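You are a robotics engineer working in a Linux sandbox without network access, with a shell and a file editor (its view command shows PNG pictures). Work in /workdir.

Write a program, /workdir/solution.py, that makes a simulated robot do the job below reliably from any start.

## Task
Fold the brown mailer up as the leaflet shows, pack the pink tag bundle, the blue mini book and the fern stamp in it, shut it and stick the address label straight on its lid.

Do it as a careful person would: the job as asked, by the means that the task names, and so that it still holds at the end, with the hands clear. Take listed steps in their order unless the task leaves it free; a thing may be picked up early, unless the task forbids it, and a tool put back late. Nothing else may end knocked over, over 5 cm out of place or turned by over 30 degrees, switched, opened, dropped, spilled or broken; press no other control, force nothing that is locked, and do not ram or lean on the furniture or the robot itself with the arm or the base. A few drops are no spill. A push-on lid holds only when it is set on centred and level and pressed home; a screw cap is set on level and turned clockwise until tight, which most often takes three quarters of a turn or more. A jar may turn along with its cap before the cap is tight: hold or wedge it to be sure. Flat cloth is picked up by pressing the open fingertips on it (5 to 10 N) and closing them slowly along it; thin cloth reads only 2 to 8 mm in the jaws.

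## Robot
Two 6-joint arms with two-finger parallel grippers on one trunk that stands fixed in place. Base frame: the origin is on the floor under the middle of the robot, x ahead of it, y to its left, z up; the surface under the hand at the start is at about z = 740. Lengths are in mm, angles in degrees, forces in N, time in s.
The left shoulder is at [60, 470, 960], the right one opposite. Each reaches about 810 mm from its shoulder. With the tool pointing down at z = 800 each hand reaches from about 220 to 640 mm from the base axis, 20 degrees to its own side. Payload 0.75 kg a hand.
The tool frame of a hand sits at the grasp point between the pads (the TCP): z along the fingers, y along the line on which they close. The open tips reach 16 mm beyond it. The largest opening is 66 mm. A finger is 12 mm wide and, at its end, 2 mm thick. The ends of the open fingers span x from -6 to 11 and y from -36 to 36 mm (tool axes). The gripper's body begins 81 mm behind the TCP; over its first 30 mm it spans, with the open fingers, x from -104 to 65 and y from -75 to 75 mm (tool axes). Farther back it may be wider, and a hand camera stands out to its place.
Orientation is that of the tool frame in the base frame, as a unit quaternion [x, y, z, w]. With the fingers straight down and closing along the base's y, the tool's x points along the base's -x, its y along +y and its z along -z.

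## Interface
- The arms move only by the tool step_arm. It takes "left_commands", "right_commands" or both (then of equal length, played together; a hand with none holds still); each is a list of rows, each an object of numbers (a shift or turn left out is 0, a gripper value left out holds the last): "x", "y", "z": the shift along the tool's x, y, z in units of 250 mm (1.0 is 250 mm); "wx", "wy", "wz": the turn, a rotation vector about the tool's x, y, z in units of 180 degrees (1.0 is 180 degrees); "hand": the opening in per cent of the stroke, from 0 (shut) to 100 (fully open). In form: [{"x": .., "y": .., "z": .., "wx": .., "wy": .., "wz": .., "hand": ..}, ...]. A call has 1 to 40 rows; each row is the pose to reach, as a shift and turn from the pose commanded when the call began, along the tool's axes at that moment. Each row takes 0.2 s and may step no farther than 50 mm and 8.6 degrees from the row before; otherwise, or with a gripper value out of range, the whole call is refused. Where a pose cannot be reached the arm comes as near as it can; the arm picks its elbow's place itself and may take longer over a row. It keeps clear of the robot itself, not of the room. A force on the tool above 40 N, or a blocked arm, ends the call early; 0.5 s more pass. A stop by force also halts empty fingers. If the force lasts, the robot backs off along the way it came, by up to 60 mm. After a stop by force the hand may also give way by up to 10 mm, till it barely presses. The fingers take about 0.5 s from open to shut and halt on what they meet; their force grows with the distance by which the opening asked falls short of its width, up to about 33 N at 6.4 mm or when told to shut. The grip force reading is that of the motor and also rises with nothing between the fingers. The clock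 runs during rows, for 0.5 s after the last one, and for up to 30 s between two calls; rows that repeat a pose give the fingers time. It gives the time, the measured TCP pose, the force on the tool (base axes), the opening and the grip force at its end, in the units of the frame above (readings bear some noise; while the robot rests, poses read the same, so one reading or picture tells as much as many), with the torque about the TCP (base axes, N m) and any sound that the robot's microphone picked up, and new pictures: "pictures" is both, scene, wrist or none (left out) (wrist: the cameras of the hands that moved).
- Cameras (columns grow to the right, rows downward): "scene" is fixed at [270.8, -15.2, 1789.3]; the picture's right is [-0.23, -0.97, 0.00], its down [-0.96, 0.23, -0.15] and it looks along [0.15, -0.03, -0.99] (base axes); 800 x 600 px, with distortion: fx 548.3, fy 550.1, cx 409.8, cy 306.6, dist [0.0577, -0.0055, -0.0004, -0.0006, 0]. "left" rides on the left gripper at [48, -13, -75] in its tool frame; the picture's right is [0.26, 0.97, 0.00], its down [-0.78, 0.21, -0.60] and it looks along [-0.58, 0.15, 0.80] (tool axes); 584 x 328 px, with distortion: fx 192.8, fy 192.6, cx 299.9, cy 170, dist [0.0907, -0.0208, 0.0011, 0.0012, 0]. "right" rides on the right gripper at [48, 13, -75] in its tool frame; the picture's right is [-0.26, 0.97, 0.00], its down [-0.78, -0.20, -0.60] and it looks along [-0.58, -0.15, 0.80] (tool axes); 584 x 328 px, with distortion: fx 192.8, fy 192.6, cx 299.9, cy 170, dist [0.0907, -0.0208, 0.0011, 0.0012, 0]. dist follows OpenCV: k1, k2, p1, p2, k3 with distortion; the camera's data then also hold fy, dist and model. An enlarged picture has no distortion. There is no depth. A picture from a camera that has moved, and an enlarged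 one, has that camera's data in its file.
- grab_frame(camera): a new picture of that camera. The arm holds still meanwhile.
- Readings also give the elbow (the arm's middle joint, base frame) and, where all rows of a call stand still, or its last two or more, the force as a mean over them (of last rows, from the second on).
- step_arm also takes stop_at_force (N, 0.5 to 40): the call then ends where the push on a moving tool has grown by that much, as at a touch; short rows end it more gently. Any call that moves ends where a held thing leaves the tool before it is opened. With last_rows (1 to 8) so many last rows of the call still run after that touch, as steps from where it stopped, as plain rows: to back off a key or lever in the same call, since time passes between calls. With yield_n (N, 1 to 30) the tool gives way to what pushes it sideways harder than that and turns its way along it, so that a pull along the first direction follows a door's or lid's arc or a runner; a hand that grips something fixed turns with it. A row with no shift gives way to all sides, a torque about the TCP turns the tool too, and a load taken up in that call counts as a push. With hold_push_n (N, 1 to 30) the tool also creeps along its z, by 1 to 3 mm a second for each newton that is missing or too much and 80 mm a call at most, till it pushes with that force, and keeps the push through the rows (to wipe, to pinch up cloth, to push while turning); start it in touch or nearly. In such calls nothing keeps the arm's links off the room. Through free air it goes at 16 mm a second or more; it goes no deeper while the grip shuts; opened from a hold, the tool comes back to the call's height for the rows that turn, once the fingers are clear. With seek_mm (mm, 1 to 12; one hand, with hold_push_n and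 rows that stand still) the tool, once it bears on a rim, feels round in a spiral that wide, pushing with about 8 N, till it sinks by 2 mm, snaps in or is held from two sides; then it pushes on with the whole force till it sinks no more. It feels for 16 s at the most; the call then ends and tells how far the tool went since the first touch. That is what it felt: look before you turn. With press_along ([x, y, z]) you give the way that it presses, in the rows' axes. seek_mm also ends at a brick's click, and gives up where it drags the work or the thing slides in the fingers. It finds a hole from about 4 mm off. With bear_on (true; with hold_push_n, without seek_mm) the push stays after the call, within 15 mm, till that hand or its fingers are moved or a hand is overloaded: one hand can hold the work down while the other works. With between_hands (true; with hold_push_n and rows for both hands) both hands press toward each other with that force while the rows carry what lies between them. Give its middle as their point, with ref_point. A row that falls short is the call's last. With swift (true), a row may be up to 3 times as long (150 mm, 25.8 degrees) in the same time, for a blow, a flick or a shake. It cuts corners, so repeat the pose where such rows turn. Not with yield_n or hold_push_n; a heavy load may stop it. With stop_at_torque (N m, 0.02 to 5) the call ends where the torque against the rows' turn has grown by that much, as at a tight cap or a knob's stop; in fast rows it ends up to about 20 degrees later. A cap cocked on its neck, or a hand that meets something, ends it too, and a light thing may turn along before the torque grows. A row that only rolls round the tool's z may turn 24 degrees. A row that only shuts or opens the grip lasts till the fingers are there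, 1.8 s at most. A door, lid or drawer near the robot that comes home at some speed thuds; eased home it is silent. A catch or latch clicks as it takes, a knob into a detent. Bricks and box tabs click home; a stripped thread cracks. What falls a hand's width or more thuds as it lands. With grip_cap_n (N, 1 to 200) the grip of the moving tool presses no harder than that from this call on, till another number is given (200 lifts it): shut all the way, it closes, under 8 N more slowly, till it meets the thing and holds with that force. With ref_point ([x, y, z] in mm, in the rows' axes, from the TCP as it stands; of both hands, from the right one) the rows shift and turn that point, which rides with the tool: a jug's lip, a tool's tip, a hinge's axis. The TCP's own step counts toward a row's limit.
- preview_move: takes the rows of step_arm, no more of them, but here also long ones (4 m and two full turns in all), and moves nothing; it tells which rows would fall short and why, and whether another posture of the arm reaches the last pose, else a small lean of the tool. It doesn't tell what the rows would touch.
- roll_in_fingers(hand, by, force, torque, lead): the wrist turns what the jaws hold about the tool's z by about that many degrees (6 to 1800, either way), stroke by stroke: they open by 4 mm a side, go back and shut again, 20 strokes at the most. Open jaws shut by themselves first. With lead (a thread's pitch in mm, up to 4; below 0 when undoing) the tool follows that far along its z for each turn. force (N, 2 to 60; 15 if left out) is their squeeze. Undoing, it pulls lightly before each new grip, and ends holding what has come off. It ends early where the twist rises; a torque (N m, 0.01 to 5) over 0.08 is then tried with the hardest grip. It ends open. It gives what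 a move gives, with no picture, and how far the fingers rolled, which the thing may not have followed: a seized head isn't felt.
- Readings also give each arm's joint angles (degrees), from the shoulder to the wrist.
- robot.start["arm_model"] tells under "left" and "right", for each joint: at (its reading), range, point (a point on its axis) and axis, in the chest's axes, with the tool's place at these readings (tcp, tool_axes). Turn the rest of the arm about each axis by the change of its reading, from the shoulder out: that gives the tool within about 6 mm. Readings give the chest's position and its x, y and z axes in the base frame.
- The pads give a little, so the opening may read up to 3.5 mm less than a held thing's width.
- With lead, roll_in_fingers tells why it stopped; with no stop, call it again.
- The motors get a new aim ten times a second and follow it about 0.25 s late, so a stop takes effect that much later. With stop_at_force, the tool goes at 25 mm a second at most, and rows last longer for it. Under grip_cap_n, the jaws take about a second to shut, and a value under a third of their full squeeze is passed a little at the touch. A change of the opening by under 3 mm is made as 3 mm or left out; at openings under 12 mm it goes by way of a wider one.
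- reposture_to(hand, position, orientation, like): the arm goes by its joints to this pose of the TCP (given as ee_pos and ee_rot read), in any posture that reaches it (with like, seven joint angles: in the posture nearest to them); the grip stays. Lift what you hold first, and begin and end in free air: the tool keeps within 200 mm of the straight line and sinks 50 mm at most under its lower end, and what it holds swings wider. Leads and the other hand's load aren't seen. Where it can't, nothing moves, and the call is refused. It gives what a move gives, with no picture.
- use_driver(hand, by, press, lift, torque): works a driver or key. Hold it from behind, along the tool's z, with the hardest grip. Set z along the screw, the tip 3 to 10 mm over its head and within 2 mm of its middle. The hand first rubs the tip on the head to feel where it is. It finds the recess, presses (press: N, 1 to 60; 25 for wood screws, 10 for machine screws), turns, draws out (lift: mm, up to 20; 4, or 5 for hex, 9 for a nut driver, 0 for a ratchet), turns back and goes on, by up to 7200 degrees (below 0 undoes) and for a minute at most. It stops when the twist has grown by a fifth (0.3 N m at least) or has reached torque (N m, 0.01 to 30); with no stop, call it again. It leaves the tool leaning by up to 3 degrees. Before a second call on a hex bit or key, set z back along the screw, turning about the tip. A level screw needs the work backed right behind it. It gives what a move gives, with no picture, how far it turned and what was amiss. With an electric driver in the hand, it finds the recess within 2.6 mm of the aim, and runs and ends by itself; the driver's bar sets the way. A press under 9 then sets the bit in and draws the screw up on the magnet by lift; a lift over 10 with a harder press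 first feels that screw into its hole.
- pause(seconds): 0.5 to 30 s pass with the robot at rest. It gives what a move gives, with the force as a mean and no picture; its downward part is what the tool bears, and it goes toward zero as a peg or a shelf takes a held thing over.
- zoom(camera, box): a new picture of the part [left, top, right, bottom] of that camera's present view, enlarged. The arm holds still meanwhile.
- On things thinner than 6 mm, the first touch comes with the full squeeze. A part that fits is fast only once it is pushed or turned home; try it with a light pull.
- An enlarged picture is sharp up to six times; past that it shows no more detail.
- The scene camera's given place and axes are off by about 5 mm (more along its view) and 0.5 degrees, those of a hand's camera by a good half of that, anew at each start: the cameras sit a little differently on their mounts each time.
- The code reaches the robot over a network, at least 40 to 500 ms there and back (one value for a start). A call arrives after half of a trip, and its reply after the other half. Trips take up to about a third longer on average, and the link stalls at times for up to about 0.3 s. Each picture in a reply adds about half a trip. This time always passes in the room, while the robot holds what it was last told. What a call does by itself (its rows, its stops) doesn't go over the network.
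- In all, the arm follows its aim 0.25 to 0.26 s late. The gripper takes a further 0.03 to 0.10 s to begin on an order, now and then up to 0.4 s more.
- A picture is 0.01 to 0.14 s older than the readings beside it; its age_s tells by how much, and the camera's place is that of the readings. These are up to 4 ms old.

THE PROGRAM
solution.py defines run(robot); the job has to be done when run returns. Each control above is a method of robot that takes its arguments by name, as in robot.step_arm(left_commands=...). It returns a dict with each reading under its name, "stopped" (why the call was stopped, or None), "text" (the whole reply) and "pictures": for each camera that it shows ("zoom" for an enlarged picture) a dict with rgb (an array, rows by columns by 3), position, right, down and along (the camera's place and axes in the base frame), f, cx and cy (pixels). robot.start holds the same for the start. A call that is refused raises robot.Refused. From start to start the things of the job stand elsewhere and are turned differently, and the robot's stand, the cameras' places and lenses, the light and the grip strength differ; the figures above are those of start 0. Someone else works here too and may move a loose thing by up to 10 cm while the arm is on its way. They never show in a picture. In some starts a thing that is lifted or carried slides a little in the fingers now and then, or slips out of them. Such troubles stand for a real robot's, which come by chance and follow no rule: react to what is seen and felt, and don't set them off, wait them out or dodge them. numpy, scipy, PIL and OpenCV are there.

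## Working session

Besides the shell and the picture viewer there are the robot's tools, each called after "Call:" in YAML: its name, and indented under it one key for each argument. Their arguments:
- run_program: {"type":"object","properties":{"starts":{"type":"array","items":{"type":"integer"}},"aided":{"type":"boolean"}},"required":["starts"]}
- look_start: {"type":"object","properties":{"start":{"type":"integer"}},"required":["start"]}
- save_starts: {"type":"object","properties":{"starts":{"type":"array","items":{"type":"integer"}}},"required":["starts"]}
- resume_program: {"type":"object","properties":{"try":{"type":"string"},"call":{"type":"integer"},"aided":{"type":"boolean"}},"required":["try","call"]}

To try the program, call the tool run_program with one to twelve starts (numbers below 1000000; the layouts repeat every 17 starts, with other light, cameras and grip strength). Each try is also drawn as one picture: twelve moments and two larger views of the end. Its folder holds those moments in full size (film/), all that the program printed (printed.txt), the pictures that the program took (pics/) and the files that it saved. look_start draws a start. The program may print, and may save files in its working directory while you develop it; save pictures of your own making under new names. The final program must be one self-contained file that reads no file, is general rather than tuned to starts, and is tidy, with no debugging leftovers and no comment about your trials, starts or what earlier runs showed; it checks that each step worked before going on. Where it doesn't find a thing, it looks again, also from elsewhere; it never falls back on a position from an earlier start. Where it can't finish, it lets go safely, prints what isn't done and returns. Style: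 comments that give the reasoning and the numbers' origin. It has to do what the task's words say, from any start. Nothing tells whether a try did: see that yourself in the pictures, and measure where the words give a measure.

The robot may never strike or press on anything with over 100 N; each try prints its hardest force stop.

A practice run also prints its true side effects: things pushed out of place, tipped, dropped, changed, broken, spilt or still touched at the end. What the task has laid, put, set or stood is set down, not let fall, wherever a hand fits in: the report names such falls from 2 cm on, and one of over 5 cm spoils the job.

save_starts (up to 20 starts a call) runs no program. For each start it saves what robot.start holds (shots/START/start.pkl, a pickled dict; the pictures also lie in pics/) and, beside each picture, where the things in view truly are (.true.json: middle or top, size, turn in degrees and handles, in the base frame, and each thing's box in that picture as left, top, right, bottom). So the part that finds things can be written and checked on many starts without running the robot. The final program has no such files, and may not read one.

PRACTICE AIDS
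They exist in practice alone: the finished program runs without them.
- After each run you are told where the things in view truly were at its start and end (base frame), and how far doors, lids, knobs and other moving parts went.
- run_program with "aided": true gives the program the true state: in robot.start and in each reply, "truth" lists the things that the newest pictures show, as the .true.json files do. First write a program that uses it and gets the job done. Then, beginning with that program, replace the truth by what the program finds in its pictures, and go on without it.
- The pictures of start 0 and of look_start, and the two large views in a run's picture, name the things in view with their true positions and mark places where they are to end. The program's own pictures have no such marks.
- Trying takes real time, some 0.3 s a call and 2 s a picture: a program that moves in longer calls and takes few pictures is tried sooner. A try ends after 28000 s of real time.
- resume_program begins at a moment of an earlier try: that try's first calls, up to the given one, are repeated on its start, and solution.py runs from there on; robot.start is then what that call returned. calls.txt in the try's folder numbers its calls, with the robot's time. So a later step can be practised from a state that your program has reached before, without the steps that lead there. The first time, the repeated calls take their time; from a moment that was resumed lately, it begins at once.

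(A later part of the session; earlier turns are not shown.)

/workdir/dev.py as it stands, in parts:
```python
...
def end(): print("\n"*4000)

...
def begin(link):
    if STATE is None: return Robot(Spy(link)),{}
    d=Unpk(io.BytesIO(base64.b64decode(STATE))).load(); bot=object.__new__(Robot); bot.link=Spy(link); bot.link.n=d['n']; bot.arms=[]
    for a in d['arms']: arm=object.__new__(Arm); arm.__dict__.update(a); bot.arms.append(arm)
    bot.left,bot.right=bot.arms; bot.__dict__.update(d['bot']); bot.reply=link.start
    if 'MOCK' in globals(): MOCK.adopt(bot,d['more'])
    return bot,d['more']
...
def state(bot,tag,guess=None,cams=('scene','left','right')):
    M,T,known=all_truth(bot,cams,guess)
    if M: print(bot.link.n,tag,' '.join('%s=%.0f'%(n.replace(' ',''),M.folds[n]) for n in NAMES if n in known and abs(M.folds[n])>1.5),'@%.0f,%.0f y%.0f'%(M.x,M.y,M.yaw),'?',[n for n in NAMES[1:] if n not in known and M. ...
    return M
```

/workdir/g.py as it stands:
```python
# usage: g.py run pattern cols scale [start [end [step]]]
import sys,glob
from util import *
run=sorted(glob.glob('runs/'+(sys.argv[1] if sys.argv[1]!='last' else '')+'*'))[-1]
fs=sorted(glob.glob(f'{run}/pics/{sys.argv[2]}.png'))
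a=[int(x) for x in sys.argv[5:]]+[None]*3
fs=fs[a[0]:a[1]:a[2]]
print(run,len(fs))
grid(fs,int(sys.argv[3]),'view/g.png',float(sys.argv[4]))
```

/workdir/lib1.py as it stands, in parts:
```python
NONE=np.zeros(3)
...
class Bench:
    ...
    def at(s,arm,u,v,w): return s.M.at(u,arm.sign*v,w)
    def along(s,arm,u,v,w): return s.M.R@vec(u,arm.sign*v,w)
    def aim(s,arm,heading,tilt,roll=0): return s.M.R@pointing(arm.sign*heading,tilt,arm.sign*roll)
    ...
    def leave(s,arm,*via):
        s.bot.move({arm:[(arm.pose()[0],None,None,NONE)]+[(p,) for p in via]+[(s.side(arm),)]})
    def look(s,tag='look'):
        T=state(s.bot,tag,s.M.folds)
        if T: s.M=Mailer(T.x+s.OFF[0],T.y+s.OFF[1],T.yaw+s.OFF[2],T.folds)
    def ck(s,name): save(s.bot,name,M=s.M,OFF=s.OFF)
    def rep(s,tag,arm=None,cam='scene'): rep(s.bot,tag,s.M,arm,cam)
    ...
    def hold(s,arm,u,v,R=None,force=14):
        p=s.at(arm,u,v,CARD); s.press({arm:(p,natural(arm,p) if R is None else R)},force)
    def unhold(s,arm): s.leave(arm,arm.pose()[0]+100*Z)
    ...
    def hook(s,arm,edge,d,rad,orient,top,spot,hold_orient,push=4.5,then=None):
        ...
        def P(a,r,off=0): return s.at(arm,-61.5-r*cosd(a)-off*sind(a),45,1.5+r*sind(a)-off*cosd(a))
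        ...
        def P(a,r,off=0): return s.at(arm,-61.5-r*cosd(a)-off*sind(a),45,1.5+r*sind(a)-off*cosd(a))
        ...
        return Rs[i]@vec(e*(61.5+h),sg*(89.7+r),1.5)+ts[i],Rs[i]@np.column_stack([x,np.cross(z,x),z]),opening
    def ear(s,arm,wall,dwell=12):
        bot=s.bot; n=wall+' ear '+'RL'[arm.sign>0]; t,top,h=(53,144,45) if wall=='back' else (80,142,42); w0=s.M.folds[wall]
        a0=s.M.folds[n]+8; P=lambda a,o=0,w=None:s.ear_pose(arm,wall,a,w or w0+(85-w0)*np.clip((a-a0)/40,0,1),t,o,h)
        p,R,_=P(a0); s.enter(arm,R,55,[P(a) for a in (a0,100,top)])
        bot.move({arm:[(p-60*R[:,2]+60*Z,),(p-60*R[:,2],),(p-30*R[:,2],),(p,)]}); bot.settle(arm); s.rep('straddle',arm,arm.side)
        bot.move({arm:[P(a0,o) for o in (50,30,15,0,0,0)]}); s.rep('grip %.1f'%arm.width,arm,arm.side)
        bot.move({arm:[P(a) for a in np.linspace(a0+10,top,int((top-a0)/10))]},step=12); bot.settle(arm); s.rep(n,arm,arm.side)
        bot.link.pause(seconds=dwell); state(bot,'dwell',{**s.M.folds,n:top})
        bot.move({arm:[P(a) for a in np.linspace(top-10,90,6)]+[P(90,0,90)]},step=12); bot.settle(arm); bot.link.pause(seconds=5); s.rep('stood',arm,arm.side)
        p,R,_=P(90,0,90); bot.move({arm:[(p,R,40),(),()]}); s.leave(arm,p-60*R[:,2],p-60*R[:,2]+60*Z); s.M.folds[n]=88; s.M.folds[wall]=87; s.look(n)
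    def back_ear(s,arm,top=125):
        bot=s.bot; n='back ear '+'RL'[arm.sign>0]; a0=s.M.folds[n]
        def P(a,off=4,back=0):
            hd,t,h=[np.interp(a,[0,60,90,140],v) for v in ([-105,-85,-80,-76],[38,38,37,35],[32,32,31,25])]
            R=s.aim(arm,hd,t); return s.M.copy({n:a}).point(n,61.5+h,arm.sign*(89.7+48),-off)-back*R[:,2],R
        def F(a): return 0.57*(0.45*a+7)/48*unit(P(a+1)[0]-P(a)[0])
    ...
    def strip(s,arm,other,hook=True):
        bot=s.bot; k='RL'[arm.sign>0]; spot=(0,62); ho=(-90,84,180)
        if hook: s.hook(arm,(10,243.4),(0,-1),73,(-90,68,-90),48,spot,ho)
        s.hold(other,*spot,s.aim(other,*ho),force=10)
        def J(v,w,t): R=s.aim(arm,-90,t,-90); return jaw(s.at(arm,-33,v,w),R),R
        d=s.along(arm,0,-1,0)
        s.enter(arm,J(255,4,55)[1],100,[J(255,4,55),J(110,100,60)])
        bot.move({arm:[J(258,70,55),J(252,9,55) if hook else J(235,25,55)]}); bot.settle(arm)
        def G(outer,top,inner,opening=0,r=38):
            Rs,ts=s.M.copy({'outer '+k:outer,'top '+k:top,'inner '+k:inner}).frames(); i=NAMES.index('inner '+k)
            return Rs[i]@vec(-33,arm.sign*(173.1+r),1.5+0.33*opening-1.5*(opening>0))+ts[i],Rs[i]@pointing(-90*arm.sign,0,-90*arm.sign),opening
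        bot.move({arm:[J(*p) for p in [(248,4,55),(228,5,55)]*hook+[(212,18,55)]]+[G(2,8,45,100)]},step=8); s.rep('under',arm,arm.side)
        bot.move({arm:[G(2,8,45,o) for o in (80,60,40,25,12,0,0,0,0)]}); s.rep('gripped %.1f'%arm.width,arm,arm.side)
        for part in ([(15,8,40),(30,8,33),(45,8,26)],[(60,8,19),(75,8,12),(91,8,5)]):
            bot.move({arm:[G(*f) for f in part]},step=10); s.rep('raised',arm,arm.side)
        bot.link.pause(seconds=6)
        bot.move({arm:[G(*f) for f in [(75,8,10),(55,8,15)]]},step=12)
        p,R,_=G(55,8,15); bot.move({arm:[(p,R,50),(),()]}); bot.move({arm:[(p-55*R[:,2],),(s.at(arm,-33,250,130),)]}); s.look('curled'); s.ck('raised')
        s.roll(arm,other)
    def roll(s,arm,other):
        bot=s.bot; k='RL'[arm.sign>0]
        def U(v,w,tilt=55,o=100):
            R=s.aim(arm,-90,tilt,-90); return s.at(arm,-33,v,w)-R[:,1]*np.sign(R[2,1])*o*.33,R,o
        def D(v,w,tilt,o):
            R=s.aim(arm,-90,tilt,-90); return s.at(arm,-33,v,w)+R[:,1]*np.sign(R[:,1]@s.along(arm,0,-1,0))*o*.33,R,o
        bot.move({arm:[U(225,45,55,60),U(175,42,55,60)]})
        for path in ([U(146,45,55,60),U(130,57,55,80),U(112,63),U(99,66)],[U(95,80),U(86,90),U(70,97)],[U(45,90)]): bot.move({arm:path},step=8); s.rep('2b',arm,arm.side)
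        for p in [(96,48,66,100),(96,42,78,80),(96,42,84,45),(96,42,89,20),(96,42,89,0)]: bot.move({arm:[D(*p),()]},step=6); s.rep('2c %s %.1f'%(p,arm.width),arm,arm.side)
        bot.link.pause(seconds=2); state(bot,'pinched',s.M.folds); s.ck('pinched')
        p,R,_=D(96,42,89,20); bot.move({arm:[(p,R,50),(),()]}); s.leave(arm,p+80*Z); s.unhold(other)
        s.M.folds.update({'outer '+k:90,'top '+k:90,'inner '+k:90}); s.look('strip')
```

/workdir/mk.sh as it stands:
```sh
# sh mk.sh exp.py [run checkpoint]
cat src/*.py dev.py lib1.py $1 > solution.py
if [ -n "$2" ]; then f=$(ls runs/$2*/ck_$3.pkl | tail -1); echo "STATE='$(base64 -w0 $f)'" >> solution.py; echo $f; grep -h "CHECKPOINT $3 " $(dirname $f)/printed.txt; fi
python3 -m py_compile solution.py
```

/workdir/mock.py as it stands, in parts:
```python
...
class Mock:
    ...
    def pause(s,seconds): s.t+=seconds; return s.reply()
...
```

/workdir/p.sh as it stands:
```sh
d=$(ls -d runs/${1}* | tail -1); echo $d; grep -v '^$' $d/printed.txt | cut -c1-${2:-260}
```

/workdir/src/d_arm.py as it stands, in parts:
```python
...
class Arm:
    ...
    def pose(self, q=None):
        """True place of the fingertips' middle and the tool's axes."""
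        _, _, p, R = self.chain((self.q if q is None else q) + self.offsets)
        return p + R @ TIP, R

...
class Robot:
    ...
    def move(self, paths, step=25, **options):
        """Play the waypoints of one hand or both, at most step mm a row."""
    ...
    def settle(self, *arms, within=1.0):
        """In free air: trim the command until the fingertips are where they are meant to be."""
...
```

```bash
cd /workdir; sh p.sh 034 220 | sed 's/backearR=-13//; s/frontearR=-12//';  python3 g.py 034 '*_left' 4 0.55 3
```

```text
runs/034_start16
444 under  tip [-34. 168.  57.] err [-1.1 -0.5  2.2] F [ 0.  1. -3.] back=82  front=84 frontearL=85  innerL=57 topL=8 @312,-3,741 y2 t0
446 gripped 1.8  tip [-35. 195.  36.] err [-1.9  0.5 -0.3] F [ 1. -1.  2.] back=82  front=84 frontearL=85  innerL=47 topL=8 @312,-3,741 y2 t0
448 raised  tip [-34. 159.  94.] err [-1.1  3.2 -1.7] F [-4.  7. -1.] back=82  front=84 frontearL=85  innerL=32 outerL=42 topL=7 @312,-3,741 y2 t0
450 raised  tip [-34.  82. 120.] err [-0.9 -0.2  2. ] F [-3. 10. -0.] back=78  front=84 frontearL=90  innerL=10 outerL=90 topL=5 @312,-3,741 y2 t0
457 curled front=84 back=78 lid=-6 outerL=50 topL=6 innerL=28   @312,-3 y2 ? ['front ear L', 'back ear L', 'wing L']
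CHECKPOINT raised call 457
460 2b  tip [-33. 127.  47.] err [-0.1  1.3  0.4] F [-2.  5.  1.] back=78 backearL=88  front=83 frontearL=89  innerL=29 outerL=86 topL=7 @312,-3,741 y2 t0
462 2b  tip [-33.  96.  79.] err [-0.1 -0.6  1.3] F [-2.  5.  1.] back=78 backearL=90  front=83 frontearL=90  innerL=46 outerL=90 topL=10 @312,-3,741 y2 t0
464 2b  tip [-34.  72.  74.] err [-0.6  0.3  3. ] F [-2.  5.  1.] back=78 backearL=90  front=83 frontearL=90  innerL=64 outerL=90 topL=13 @312,-3,741 y2 t0
466 2c (96, 48, 66, 100) 65.8  tip [-34.  64.  66.] err [-0.7 -2.3  5. ] F [-2.  6.  2.] back=78 backearL=90  front=83 frontearL=90  innerL=78 outerL=90 topL=15 @312,-3,741 y2 t0
468 2c (96, 42, 78, 80) 52.8  tip [-32.  66.  51.] err [ 0.7 -3.7  3.7] F [-3.  6.  2.] back=78 backearL=92  front=83 frontearL=94  innerL=99 outerL=91 topL=18 @312,-4,741 y2 t0
470 2c (96, 42, 84, 45) 28.6  tip [-32.  78.  48.] err [ 0.9 -3.5  4.1] F [-2.  5.  2.] back=78 backearL=90  front=83 frontearL=90  innerL=125 outerL=90 topL=19 @312,-4,741 y2 t0
472 2c (96, 42, 89, 20) 21.3  tip [-33.  82.  47.] err [-0.2 -7.7  4.7] F [-1.  2.  1.] back=79 backearL=90  front=83 frontearL=90  innerL=124 outerL=90 topL=30 @311,-3,742 y2 t0
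474 2c (96, 42, 89, 0) 17.6  tip [-34.  88.  46.] err [-0.6 -8.   4. ] F [  4. -13.  -5.] back=79 backearL=90  front=83 frontearL=90  innerL=124 outerL=90 topL=37 @310,1,741 y2 t0
478 pinched front=83 back=81 frontearL=90 outerL=90 topL=49 innerL=124   @310,1 y2 ? ['lid', 'back ear L', 'wing L', 'wing R', 'inner R']
CHECKPOINT pinched call 478
484 strip front=83 back=80 lid=-4 frontearL=85 wingL=3 outerL=51 topL=22 innerL=73   @310,1 y2 ? ['back ear L']
CHECKPOINT stripL call 484
runs/034_start16 12
```

View /workdir/view/g.png

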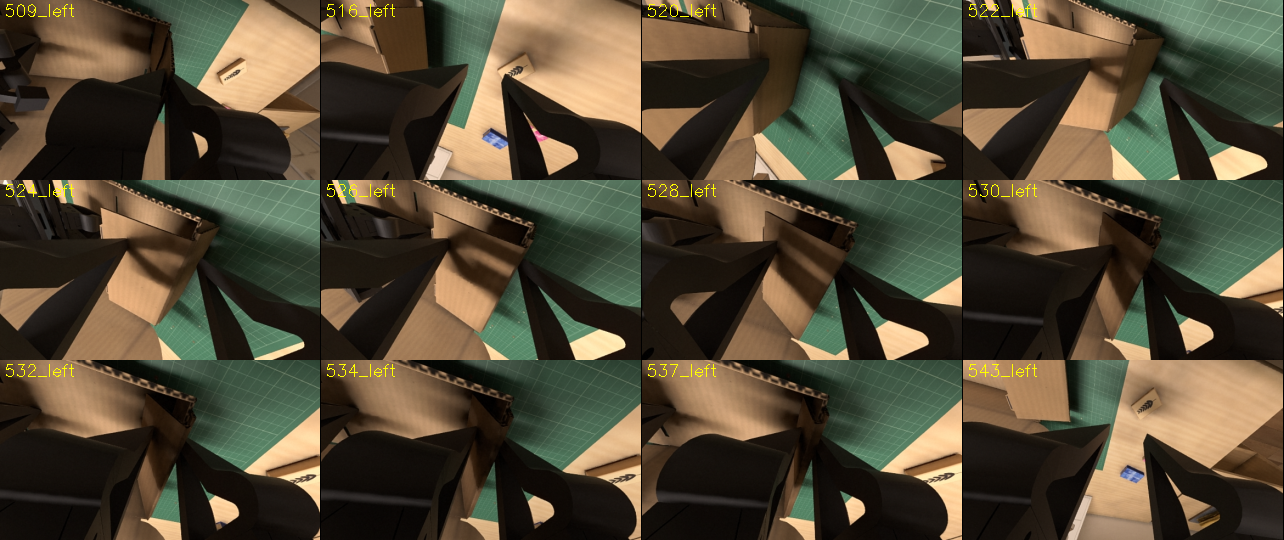

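```bash
cd /workdir
cat > e20.py <<'E'
def run(link):
    bot,S=begin(link); L,Rr=bot.left,bot.right
    try:
        s=Bench(bot,S['M'],S['OFF']); arm=L
        p,R=arm.pose()[0],arm.pose(arm.aim)[1]
        bot.move({arm:[(p,R,0),(),(),(),()]},grip_cap_n=8); s.rep('cap %.1f'%arm.width,arm,'left')
        for dz,f in ((3,6),(6,10),(10,14),(14,16),(18,16)):
            bot.move({arm:[(p-dz*Z,R,0,-f*Z),(),()]},step=3); s.rep('down %.1f'%arm.width,arm,'left')
        p=arm.pose()[0]
        bot.move({arm:[(p,R,0,NONE),(),(),(),()]},grip_cap_n=200); s.rep('hard %.1f'%arm.width,arm,'left')
        bot.move({arm:[(p,R,50),(),()]}); s.rep('open',arm,'left'); s.leave(arm,p+90*Z); s.unhold(Rr)
        s.M.folds.update({'outer L':90,'top L':90,'inner L':90}); s.look('strip'); s.ck('stripL')
    except Exception as e: print('FAILED',traceback.format_exc()[-500:])
    end()
E
sh mk.sh e20.py 034 pinched; python3 mock.py 16 | grep -v '@332'
```

```text
runs/034_start16/ck_pinched.pkl
CHECKPOINT pinched call 478
CHECKPOINT stripL call 499
start 16 t 21 calls 21
```

Call:
resume_program:
  try: "034_start16"
  call: 478
  aided: true

```text
start 16: the program ran to its end; ended at 781 s after 21 calls; force stops 0; side effects: none; picture: runs/035_start16/film.png
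truly, at the start (base frame, mm): brown mailer middle [332.0, -29.0, 741.0], turned -87.0 degrees; pink tag bundle middle [447.0, 401.0, 748.0], turned -108.0 degrees; brown mailer inside top [336.0, -29.0, 743.0], turned -87.0 degrees; blue mini book middle [540.0, 340.0, 748.0], turned 75.0 degrees; fern stamp middle [297.0, 290.0, 748.0], turned -36.0 degrees; address label middle [380.0, -379.0, 815.0], turned -65.0 degrees; brown mailer back wall middle [430.0, -23.0, 741.0], turned to -0.0 degrees (shut 90.0, open 0.0); brown mailer front wall middle [234.0, -35.0, 741.0], turned to 0.0 degrees (shut 90.0, open 0.0); brown mailer right outer wall middle [339.0, -159.0, 741.0], turned to 0.0 degrees (shut 90.0, open 0.0); brown mailer right back ear middle [435.0, -141.0, 741.0], turned to 0.0 degrees (shut 90.0, open 0.0); brown mailer right front ear middle [242.0, -152.0, 741.0], turned to -0.0 degrees (shut 90.0, open 0.0); brown mailer left outer wall middle [324.0, 101.0, 741.0], turned to 0.0 degrees (shut 90.0, open 0.0); brown mailer right wall top middle [342.0, -199.0, 741.0], turned to 0.0 degrees (shut 90.0, open 0.0); brown mailer left back ear middle [421.0, 94.0, 741.0], turned to 0.0 degrees (shut 90.0, open 0.0); brown mailer left front ear middle [228.0, 83.0, 741.0], turned to -0.0 degrees (shut 90.0, open 0.0); brown mailer lid middle [526.0, -18.0, 741.0], turned to -0.0 degrees (shut 90.0, open 0.0)
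truly, at the end (base frame, mm): brown mailer middle [310.0, 0.0, 741.0], turned -88.0 degrees; pink tag bundle middle [447.0, 401.0, 748.0], turned -108.0 degrees; brown mailer inside top [314.0, 0.0, 743.0], turned -88.0 degrees; blue mini book middle [540.0, 340.0, 748.0], turned 75.0 degrees; fern stamp middle [297.0, 291.0, 748.0], turned -36.0 degrees; address label middle [380.0, -379.0, 815.0], turned -65.0 degrees; brown mailer left lid wing middle [391.0, 112.0, 872.0], turned to 2.8 degrees (shut 90.0, open 0.0); brown mailer left wall top middle [305.0, 139.0, 802.0], turned to 33.6 degrees (shut 90.0, open 0.0); brown mailer right lid wing middle [400.0, -107.0, 872.0], turned to -0.6 degrees (shut 90.0, open 0.0); brown mailer left inner wall middle [306.0, 106.0, 819.0], turned to 72.8 degrees (shut 90.0, open 0.0); brown mailer right inner wall middle [316.0, -209.0, 742.0], turned to 0.1 degrees (shut 90.0, open 0.0); brown mailer right wall top middle [315.0, -170.0, 742.0], turned to 0.1 degrees (shut 90.0, open 0.0); brown mailer left outer wall middle [306.0, 116.0, 770.0], turned to 51.4 degrees (shut 90.0, open 0.0); label feeder middle [414.0, -363.0, 777.0], turned -65.0 degrees; brown mailer right front ear middle [242.0, -119.0, 776.0], turned to -12.0 degrees (shut 90.0, open 0.0); brown mailer left back ear middle [346.0, 93.0, 780.0], turned to 84.9 degrees (shut 90.0, open 0.0)
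truly, parts that move: brown mailer back wall turns from 90 (shut) to 0 (open) degrees: -0 at the start, -0 to 83 on the way, 82.1 at the end; brown mailer front wall turns from 90 (shut) to 0 (open) degrees: 0 at the start, 0 to 84.1 on the way, 83.1 at the end; brown mailer right outer wall turns from 90 (shut) to 0 (open) degrees: 0 at the start, 0 to 0.6 on the way, 0.5 at the end; brown mailer right back ear turns from 90 (shut) to 0 (open) degrees: 0 at the start, -12.9 to 0 on the way, -12.9 at the end; brown mailer right front ear turns from 90 (shut) to 0 (open) degrees: -0 at the start, -12 to -0 on the way, -12 at the end; brown mailer left outer wall turns from 90 (shut) to 0 (open) degrees: 0 at the start, 0 to 90.7 on the way, 51.4 at the end; brown mailer right wall top turns from 90 (shut) to 0 (open) degrees: 0 at the start, 0 to 0.1 on the way, 0.1 at the end; brown mailer left back ear turns from 90 (shut) to 0 (open) degrees: 0 at the start, 0 to 92.2 on the way, 84.9 at the end
```

```bash
cd /workdir; sh p.sh 035 220 | sed 's/backearR=-13//; s/frontearR=-12//';  python3 g.py 035 '*_left' 4 0.55
```

```text
runs/035_start16
480 cap 12.3  tip [-34.  91.  47.] err [0.2 2.8 1. ] F [-3.  8. -0.] back=81 backearL=90  front=83 frontearL=90  innerL=122 outerL=90 topL=49 @310,1,742 y2 t0
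482 down 12.1  tip [-33.  90.  46.] err [0.2 2.3 2.9] F [-4.  9. 11.] back=81 backearL=90  front=83 frontearL=90  innerL=122 outerL=90 topL=50 @310,0,741 y2 t0
484 down 12.1  tip [-32.  90.  41.] err [1.6 2.4 0.6] F [-2.  5. 11.] back=81 backearL=90  front=83 frontearL=90  innerL=121 outerL=90 topL=52 @310,0,741 y2 t0
486 down 9.9  tip [-33.  92.  30.] err [ 0.9  3.7 -6.1] F [2. 1. 8.] back=82 backearL=90  front=83 frontearL=90  innerL=121 outerL=90 topL=57 @310,0,741 y2 t0
488 down 9.0  tip [-34.  92.  25.] err [-0.3  4.5 -7.1] F [ 0. -1.  7.] back=82 backearL=90  front=83 frontearL=90  innerL=120 outerL=90 topL=60 @310,0,741 y2 t0
490 down 8.8  tip [-34.  93.  22.] err [-0.4  4.7 -6.1] F [ 2. -1.  9.] back=82 backearL=90  front=83 frontearL=90  innerL=119 outerL=90 topL=60 @310,0,741 y2 t0
492 hard 7.9  tip [-34.  92.  22.] err [-0.3 -0.2 -0. ] F [ 2. -4.  4.] back=82 backearL=90  front=83 frontearL=90  innerL=120 outerL=90 topL=60 @310,0,741 y2 t0
494 open  tip [-35.  91.  22.] err [-0.7 -1.2 -0. ] F [ 1. -3.  1.] back=82 backearL=90  front=83 frontearL=90  innerL=114 outerL=90 topL=52 @310,0,741 y2 t0
499 strip front=84 back=82 lid=-6 frontearL=85 backearL=85 wingL=3 outerL=51 topL=34 innerL=73  @310,0 y2 ? ['back ear R']
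CHECKPOINT stripL call 499
runs/035_start16 9
```

View /workdir/view/g.png

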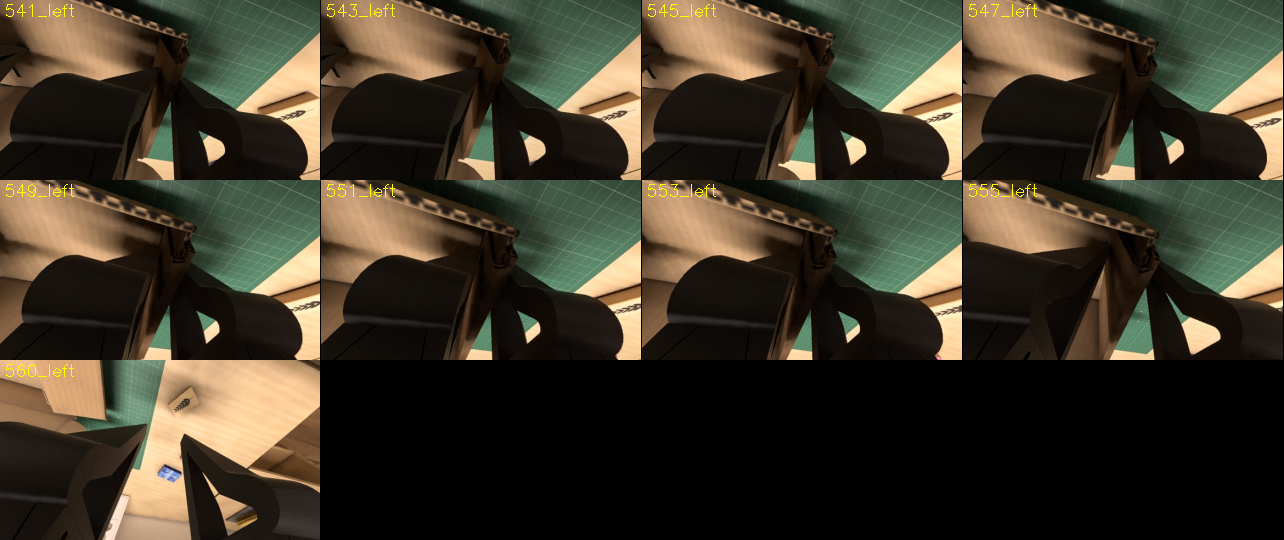

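```bash
cd /workdir
cat >> lib1.py <<'E'
    def seat(s,arm,other):
        bot=s.bot; k='RL'[arm.sign>0]; d=s.along(arm,0,-1,0)
        def D(u,w,tilt,o,v=95.5):
            R=s.aim(arm,-90,tilt,-90); return s.at(arm,u,v,w)+R[:,1]*np.sign(R[:,1]@d)*o*.33,R,o
        p,R=arm.pose()[0],arm.pose(arm.aim)[1]; bot.move({arm:[(p,R,20,NONE),(),()]},grip_cap_n=200)
        bot.move({arm:[D(-33,50,85,35),D(-33,58,60,45),D(-10,58,40,45),D(22,58,30,45)]},step=8); bot.settle(arm); s.rep('back',arm,arm.side)
        bot.move({arm:[(*D(22,51,30,45),d-3*Z),(*D(22,50,30,45),d-7*Z),()]},step=3); s.rep('pressed',arm,arm.side)
        def Q(v,w,tilt=52): R=s.aim(other,-90,tilt,180); return s.at(arm,-15,v,w)+6*R[:,0]*np.sign(R[:,0]@d),R
        bot.move({other:[(other.pose()[0],None,None,NONE),(other.pose()[0]+40*Z,),Q(-25,85,70),Q(20,88,60)]},step=12)
        bot.move({other:[Q(30,75,58),Q(36,52,54),Q(52,35),Q(72,27)]},step=8); s.rep('round',other,other.side)
        for push,press in ((3,7),(3,14),(8,14),(8,20),(14,20)):
            bot.move({other:[(*Q(85,26),None,-push*d),(),()],arm:[(*D(22,49,30,45),push*.7*d-press*Z),(),()]},step=4); s.rep('seat %d %d'%(push,press),arm,other.side)
        bot.move({other:[(*Q(85,26),None,NONE),Q(60,35),Q(20,90,65)],arm:[(*D(22,52,30,45),NONE),(),D(22,70,30,45,115)]},step=8); s.rep('let go',arm,other.side)
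        s.leave(arm); s.leave(other,other.pose()[0]+50*Z)
        s.M.folds.update({'outer '+k:90,'top '+k:90,'inner '+k:90}); s.look('strip')
E
cat > e21.py <<'E'
def run(link):
    bot,S=begin(link); L,Rr=bot.left,bot.right
    try:
        s=Bench(bot,S['M'],S['OFF']); s.seat(L,Rr); s.ck('stripL')
    except Exception as e: print('FAILED',traceback.format_exc()[-500:])
    end()
E
sh mk.sh e21.py 034 pinched; python3 mock.py 16 | grep -v '@332'
```

```text
runs/034_start16/ck_pinched.pkl
CHECKPOINT pinched call 478
MOCK call 488 hands near 30.0
CHECKPOINT stripL call 504
start 16 t 34 calls 26
```

Call:
resume_program:
  try: "034_start16"
  call: 478
  aided: true

```text
start 16: the program ran to its end; ended at 796 s after 27 calls; force stops 0; side effects: none; picture: runs/036_start16/film.png
truly, at the start (base frame, mm): brown mailer middle [332.0, -29.0, 741.0], turned -87.0 degrees; pink tag bundle middle [447.0, 401.0, 748.0], turned -108.0 degrees; brown mailer inside top [336.0, -29.0, 743.0], turned -87.0 degrees; blue mini book middle [540.0, 340.0, 748.0], turned 75.0 degrees; fern stamp middle [297.0, 290.0, 748.0], turned -36.0 degrees; address label middle [380.0, -379.0, 815.0], turned -65.0 degrees; brown mailer back wall middle [430.0, -23.0, 741.0], turned to -0.0 degrees (shut 90.0, open 0.0); brown mailer front wall middle [234.0, -35.0, 741.0], turned to 0.0 degrees (shut 90.0, open 0.0); brown mailer right outer wall middle [339.0, -159.0, 741.0], turned to 0.0 degrees (shut 90.0, open 0.0); brown mailer right back ear middle [435.0, -141.0, 741.0], turned to 0.0 degrees (shut 90.0, open 0.0); brown mailer right front ear middle [242.0, -152.0, 741.0], turned to -0.0 degrees (shut 90.0, open 0.0); brown mailer left outer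 wall middle [324.0, 101.0, 741.0], turned to 0.0 degrees (shut 90.0, open 0.0); brown mailer right wall top middle [342.0, -199.0, 741.0], turned to 0.0 degrees (shut 90.0, open 0.0); brown mailer left back ear middle [421.0, 94.0, 741.0], turned to 0.0 degrees (shut 90.0, open 0.0); brown mailer left front ear middle [228.0, 83.0, 741.0], turned to -0.0 degrees (shut 90.0, open 0.0); brown mailer lid middle [526.0, -18.0, 741.0], turned to -0.0 degrees (shut 90.0, open 0.0)
truly, at the end (base frame, mm): brown mailer middle [310.0, -23.0, 741.0], turned -99.0 degrees; pink tag bundle middle [447.0, 401.0, 748.0], turned -108.0 degrees; brown mailer inside top [314.0, -23.0, 743.0], turned -99.0 degrees; blue mini book middle [540.0, 340.0, 748.0], turned 75.0 degrees; fern stamp middle [297.0, 291.0, 748.0], turned -36.0 degrees; address label middle [380.0, -379.0, 815.0], turned -65.0 degrees; brown mailer right lid wing middle [379.0, -144.0, 872.0], turned to -0.6 degrees (shut 90.0, open 0.0); brown mailer left wall top middle [331.0, 115.0, 802.0], turned to 33.9 degrees (shut 90.0, open 0.0); brown mailer right inner wall middle [278.0, -229.0, 743.0], turned to 1.0 degrees (shut 90.0, open 0.0); brown mailer right back ear middle [364.0, -149.0, 775.0], turned to -12.9 degrees (shut 90.0, open 0.0); brown mailer right wall top middle [284.0, -191.0, 742.0], turned to 0.9 degrees (shut 90.0, open 0.0); brown mailer left inner wall middle [326.0, 82.0, 819.0], turned to 73.1 degrees (shut 90.0, open 0.0); label feeder middle [414.0, -363.0, 777.0], turned -65.0 degrees; brown mailer right outer wall middle [290.0, -151.0, 742.0], turned to 0.2 degrees (shut 90.0, open 0.0); brown mailer right front ear middle [222.0, -128.0, 776.0], turned to -10.0 degrees (shut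 90.0, open 0.0); brown mailer left lid wing middle [411.0, 72.0, 872.0], turned to 2.8 degrees (shut 90.0, open 0.0)
truly, parts that move: brown mailer back wall turns from 90 (shut) to 0 (open) degrees: -0 at the start, -0 to 82.3 on the way, 81.7 at the end; brown mailer front wall turns from 90 (shut) to 0 (open) degrees: 0 at the start, 0 to 83.1 on the way, 83.1 at the end; brown mailer right outer wall turns from 90 (shut) to 0 (open) degrees: 0 at the start, 0 to 0.2 on the way, 0.2 at the end; brown mailer right back ear turns from 90 (shut) to 0 (open) degrees: 0 at the start, -12.9 to 0 on the way, -12.9 at the end; brown mailer right front ear turns from 90 (shut) to 0 (open) degrees: -0 at the start, -12 to -0 on the way, -10 at the end; brown mailer left outer wall turns from 90 (shut) to 0 (open) degrees: 0 at the start, 0 to 90.5 on the way, 51.5 at the end; brown mailer right wall top turns from 90 (shut) to 0 (open) degrees: 0 at the start, 0 to 0.9 on the way, 0.9 at the end; brown mailer left back ear turns from 90 (shut) to 0 (open) degrees: 0 at the start, 0 to 91 on the way, 84.9 at the end
```

```bash
cd /workdir; sh p.sh 036 220 | sed 's/backearR=-13//; s/frontearR=-12//';  python3 g.py 036 '*t' 4 0.55
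```

```text
runs/036_start16
483 back  tip [21. 88. 71.] err [-0.8  0.   0.1] F [3. 1. 2.] back=81 backearL=90  front=83  innerL=73 outerL=90 topL=22 wingL=3 @310,0,741 y2 t0
485 pressed  tip [20. 88. 61.] err [-2.3 -0.1 -1.5] F [-2.  5. 10.] back=81 backearL=91  front=83  outerL=90 topL=34 wingL=3 @310,0,741 y2 t0
488 round  tip [-13.  66.  22.] err [ 1.6 -1.  -1.4] F [-3. -7.  3.] back=81 backearL=90 front=83 frontearL=90  innerL=121 lid=-6 outerL=90 topL=39 wingL=3 @310,0,742 y2 t0
490 seat 3 7  tip [20. 89. 59.] err [-2.4  0.5 -3.1] F [-3.  8.  9.] back=81 backearL=90 front=83 frontearL=90  innerL=123 lid=-6 outerL=90 topL=50 wingL=3 @308,1,742 y1 t0
492 seat 3 14  tip [19. 89. 57.] err [-2.8  0.5 -5.1] F [-1.  4. 14.] back=82 backearL=90 front=83 frontearL=90  innerL=121 lid=-6 outerL=90 topL=53 wingL=3 @308,1,743 y0 t1
494 seat 8 14  tip [19. 89. 57.] err [-2.8  0.6 -4.9] F [-0.  9. 16.] back=82 backearL=90 front=83 frontearL=90  innerL=121 lid=-6 outerL=90 topL=58 wingL=3 @307,2,743 y0 t1
496 seat 8 20  tip [19. 89. 56.] err [-2.6  0.5 -6. ] F [ 2.  6. 17.] back=82 backearL=90 front=83 frontearL=90  innerL=119 lid=-6 outerL=90 topL=61 wingL=3 @307,2,742 y0 t0
498 seat 14 20  tip [19. 88. 56.] err [-3.   0.3 -5.9] F [ 3. 15. 22.] back=82 backearL=90 front=83 frontearL=90  innerL=119 lid=-6 outerL=90 topL=61 wingL=3 @300,5,742 y-4 t0
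500 let go  tip [ 20. 106.  84.] err [-1.6 -1.6  1. ] F [ 3. -3. -5.] back=82 backearL=85 front=83 frontearL=85 frontearR=-10 innerL=73 lid=-6 outerL=52 topL=34 wingL=3 @310,-23,741 y-9 t0
505 strip front=83 back=80 lid=-2 wingL=3 outerL=51 topL=34 innerL=73 frontearR=-10  @310,-23 y-9 ? ['front ear L', 'back ear L']
CHECKPOINT stripL call 505
runs/036_start16 12
```

View /workdir/view/g.png

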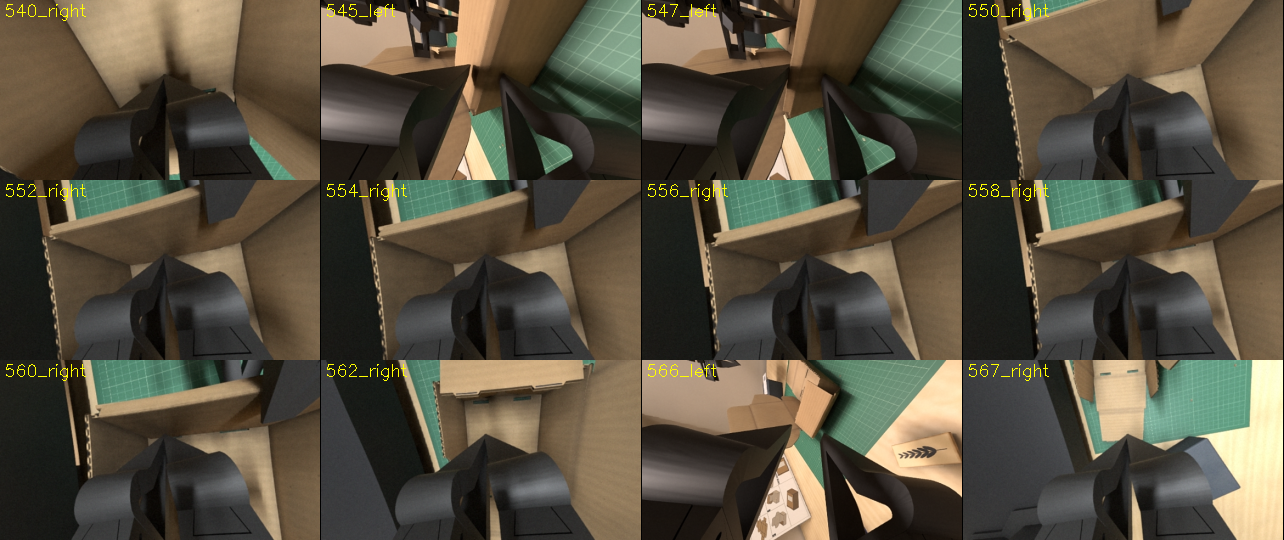

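```bash
cd /workdir
python3 - <<'E'
s=open('lib1.py').read()
s=s.replace("def ear(s,arm,wall,dwell=12):","def ear(s,arm,wall,dwell=12,keep=False):")
s=s.replace("        p,R,_=P(90,0,90); bot.move({arm:[(p,R,40),(),()]}); s.leave(arm,p-60*R[:,2],p-60*R[:,2]+60*Z); s.M.folds[n]=88; s.M.folds[wall]=87; s.look(n)",
"""        s.M.folds[n]=88; s.M.folds[wall]=87
        if keep: bot.move({arm:[(None,None,None,-6*Z),()]})
        else: s.drop(arm)
        s.look(n)
    def drop(s,arm):
        p,R=arm.pose(arm.aim); s.bot.move({arm:[(p,R,40,NONE),(),()]}); s.leave(arm,p-60*R[:,2],p-60*R[:,2]+60*Z)""")
s=s.replace("""        if hook: s.hook(arm,(10,243.4),(0,-1),73,(-90,68,-90),48,spot,ho)
        s.hold(other,*spot,s.aim(other,*ho),force=10)
""","")
i=s.index("        bot.link.pause(seconds=2); state(bot,'pinched'"); j=s.index("    def seat(")
s=s[:i]+"""        s.ck('pinched'); p,R=arm.pose()[0],arm.pose(arm.aim)[1]
        for dz,f in ((3,8),(8,13),(13,17),(18,17)):
            bot.move({arm:[(p-dz*Z,R,0,-f*Z),(),()]},step=3); s.rep('down %.1f'%arm.width,arm,arm.side)
        p=arm.pose()[0]
        bot.move({arm:[(p,R,0,NONE),(),(),(),()]},grip_cap_n=200); s.rep('hard %.1f'%arm.width,arm,arm.side)
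        bot.move({arm:[(p,R,50),(),()]}); s.rep('open',arm,arm.side); s.leave(arm,p+90*Z)
        s.M.folds.update({'outer '+k:90,'top '+k:90,'inner '+k:90}); s.look('strip')
"""+s[j:]
s=s.replace("""        for p in [(96,48,66,100),(96,42,78,80),(96,42,84,45),(96,42,89,20),(96,42,89,0)]: bot.move({arm:[D(*p),()]},step=6); s.rep(""",
"""        for p in [(96,52,66,100),(96,48,78,80),(96,48,84,45),(96,48,89,20),(91,48,89,0)]: bot.move({arm:[D(*p),(),()]},step=6,grip_cap_n=10); s.rep(""")
s=s.replace("for path in ([U(146,45,55,60),U(130,57,55,80),U(112,63),U(99,66)],[U(95,80),U(86,90),U(70,97)],[U(45,90)])","for path in ([U(146,45,55,60),U(130,57,55,80),U(112,63),U(99,66)],[U(95,80),U(86,90),U(70,97),U(45,90)])")
open('lib1.py','w').write(s)
E
cat > e22.py <<'E'
def run(link):
    bot,S=begin(link); L,Rr=bot.left,bot.right
    try:
        s=Bench(bot,S['M'],S['OFF'])
        s.hook(L,(-10,243.4),(0,-1),73,(-90,68,-90),48,(-12,62),(-90,84,180)); s.ck('hooked')
        s.hold(L,-12,120,s.aim(L,-90,86,180),force=10)
        s.ear(Rr,'front'); s.back_ear(Rr); s.ear(Rr,'back',keep=True); s.unhold(L); s.look(); s.ck('held')
        s.strip(L,Rr); s.drop(Rr); s.look(); s.ck('stripL')
    except Exception as e: print('FAILED',traceback.format_exc()[-500:])
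    end()
E
sh mk.sh e22.py 029 ears; python3 mock.py 16 | grep -v '@332'
```

```text
runs/029_start16/ck_ears.pkl
CHECKPOINT ears call 381
  hook [-0.1  0.1 -0.1] [-0.1  0.1 -0.1] [-0.2  0.2 -0.1] [-0.3  0.1 -0.1]
CHECKPOINT hooked call 398
MOCK call 443 hands near 24.0
MOCK call 449 hands near 18.0
CHECKPOINT held call 459
CHECKPOINT raised call 477
MOCK: joint jump left [ -3.   5.   3.  24.  -1. -27.]
MOCK call 487 hands near 30.0
CHECKPOINT pinched call 492
MOCK call 505 hands near 29.0
CHECKPOINT stripL call 513
start 16 t 203 calls 132
```

Call:
resume_program:
  try: "029_start16"
  call: 381
  aided: true

```text
start 16: the program ran to its end; ended at 865 s after 156 calls; force stops 0; side effects: none; picture: runs/037_start16/film.png
truly, at the start (base frame, mm): brown mailer middle [332.0, -29.0, 741.0], turned -87.0 degrees; pink tag bundle middle [447.0, 401.0, 748.0], turned -108.0 degrees; brown mailer inside top [336.0, -29.0, 743.0], turned -87.0 degrees; blue mini book middle [540.0, 340.0, 748.0], turned 75.0 degrees; fern stamp middle [297.0, 290.0, 748.0], turned -36.0 degrees; address label middle [380.0, -379.0, 815.0], turned -65.0 degrees; brown mailer back wall middle [430.0, -23.0, 741.0], turned to -0.0 degrees (shut 90.0, open 0.0); brown mailer front wall middle [234.0, -35.0, 741.0], turned to 0.0 degrees (shut 90.0, open 0.0); brown mailer right outer wall middle [339.0, -159.0, 741.0], turned to 0.0 degrees (shut 90.0, open 0.0); brown mailer right back ear middle [435.0, -141.0, 741.0], turned to 0.0 degrees (shut 90.0, open 0.0); brown mailer right front ear middle [242.0, -152.0, 741.0], turned to -0.0 degrees (shut 90.0, open 0.0); brown mailer left outer wall middle [324.0, 101.0, 741.0], turned to 0.0 degrees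 (shut 90.0, open 0.0); brown mailer right wall top middle [342.0, -199.0, 741.0], turned to 0.0 degrees (shut 90.0, open 0.0); brown mailer left back ear middle [421.0, 94.0, 741.0], turned to 0.0 degrees (shut 90.0, open 0.0); brown mailer left front ear middle [228.0, 83.0, 741.0], turned to -0.0 degrees (shut 90.0, open 0.0); brown mailer lid middle [526.0, -18.0, 741.0], turned to -0.0 degrees (shut 90.0, open 0.0)
truly, at the end (base frame, mm): brown mailer middle [321.0, -6.0, 741.0], turned -93.0 degrees; pink tag bundle middle [447.0, 401.0, 748.0], turned -108.0 degrees; brown mailer inside top [325.0, -6.0, 743.0], turned -93.0 degrees; blue mini book middle [540.0, 340.0, 748.0], turned 75.0 degrees; fern stamp middle [297.0, 290.0, 748.0], turned -36.0 degrees; address label middle [380.0, -379.0, 815.0], turned -65.0 degrees; brown mailer right lid wing middle [390.0, -119.0, 874.0], turned to -0.6 degrees (shut 90.0, open 0.0); brown mailer left inner wall middle [326.0, 107.0, 826.0], turned to 80.3 degrees (shut 90.0, open 0.0); brown mailer left wall top middle [328.0, 135.0, 802.0], turned to 11.8 degrees (shut 90.0, open 0.0); brown mailer left lid wing middle [400.0, 100.0, 874.0], turned to 0.1 degrees (shut 90.0, open 0.0); brown mailer right inner wall middle [310.0, -215.0, 743.0], turned to 0.1 degrees (shut 90.0, open 0.0); brown mailer right wall top middle [312.0, -176.0, 742.0], turned to 0.1 degrees (shut 90.0, open 0.0); brown mailer left outer wall middle [327.0, 110.0, 770.0], turned to 51.1 degrees (shut 90.0, open 0.0); brown mailer right front ear middle [279.0, -96.0, 779.0], turned to 85.1 degrees (shut 90.0, open 0.0); brown mailer left front ear middle [289.0, 88.0, 779.0], turned to 84.8 degrees (shut 90.0, open 0.0); brown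 mailer right outer wall middle [314.0, -136.0, 742.0], turned to 0.5 degrees (shut 90.0, open 0.0)
truly, parts that move: brown mailer back wall turns from 90 (shut) to 0 (open) degrees: -0 at the start, -0 to 92.2 on the way, 86.9 at the end; brown mailer front wall turns from 90 (shut) to 0 (open) degrees: 0 at the start, 0 to 90.5 on the way, 85.4 at the end; brown mailer right outer wall turns from 90 (shut) to 0 (open) degrees: 0 at the start, 0 to 2.7 on the way, 0.5 at the end; brown mailer right back ear turns from 90 (shut) to 0 (open) degrees: 0 at the start, -13 to 145.2 on the way, 86.3 at the end; brown mailer right front ear turns from 90 (shut) to 0 (open) degrees: -0 at the start, -12 to 142.9 on the way, 85.1 at the end; brown mailer left outer wall turns from 90 (shut) to 0 (open) degrees: 0 at the start, 0 to 90.4 on the way, 51.1 at the end; brown mailer right wall top turns from 90 (shut) to 0 (open) degrees: 0 at the start, 0 to 0.1 on the way, 0.1 at the end; brown mailer left back ear turns from 90 (shut) to 0 (open) degrees: 0 at the start, -13 to 142.9 on the way, 89.3 at the end
```

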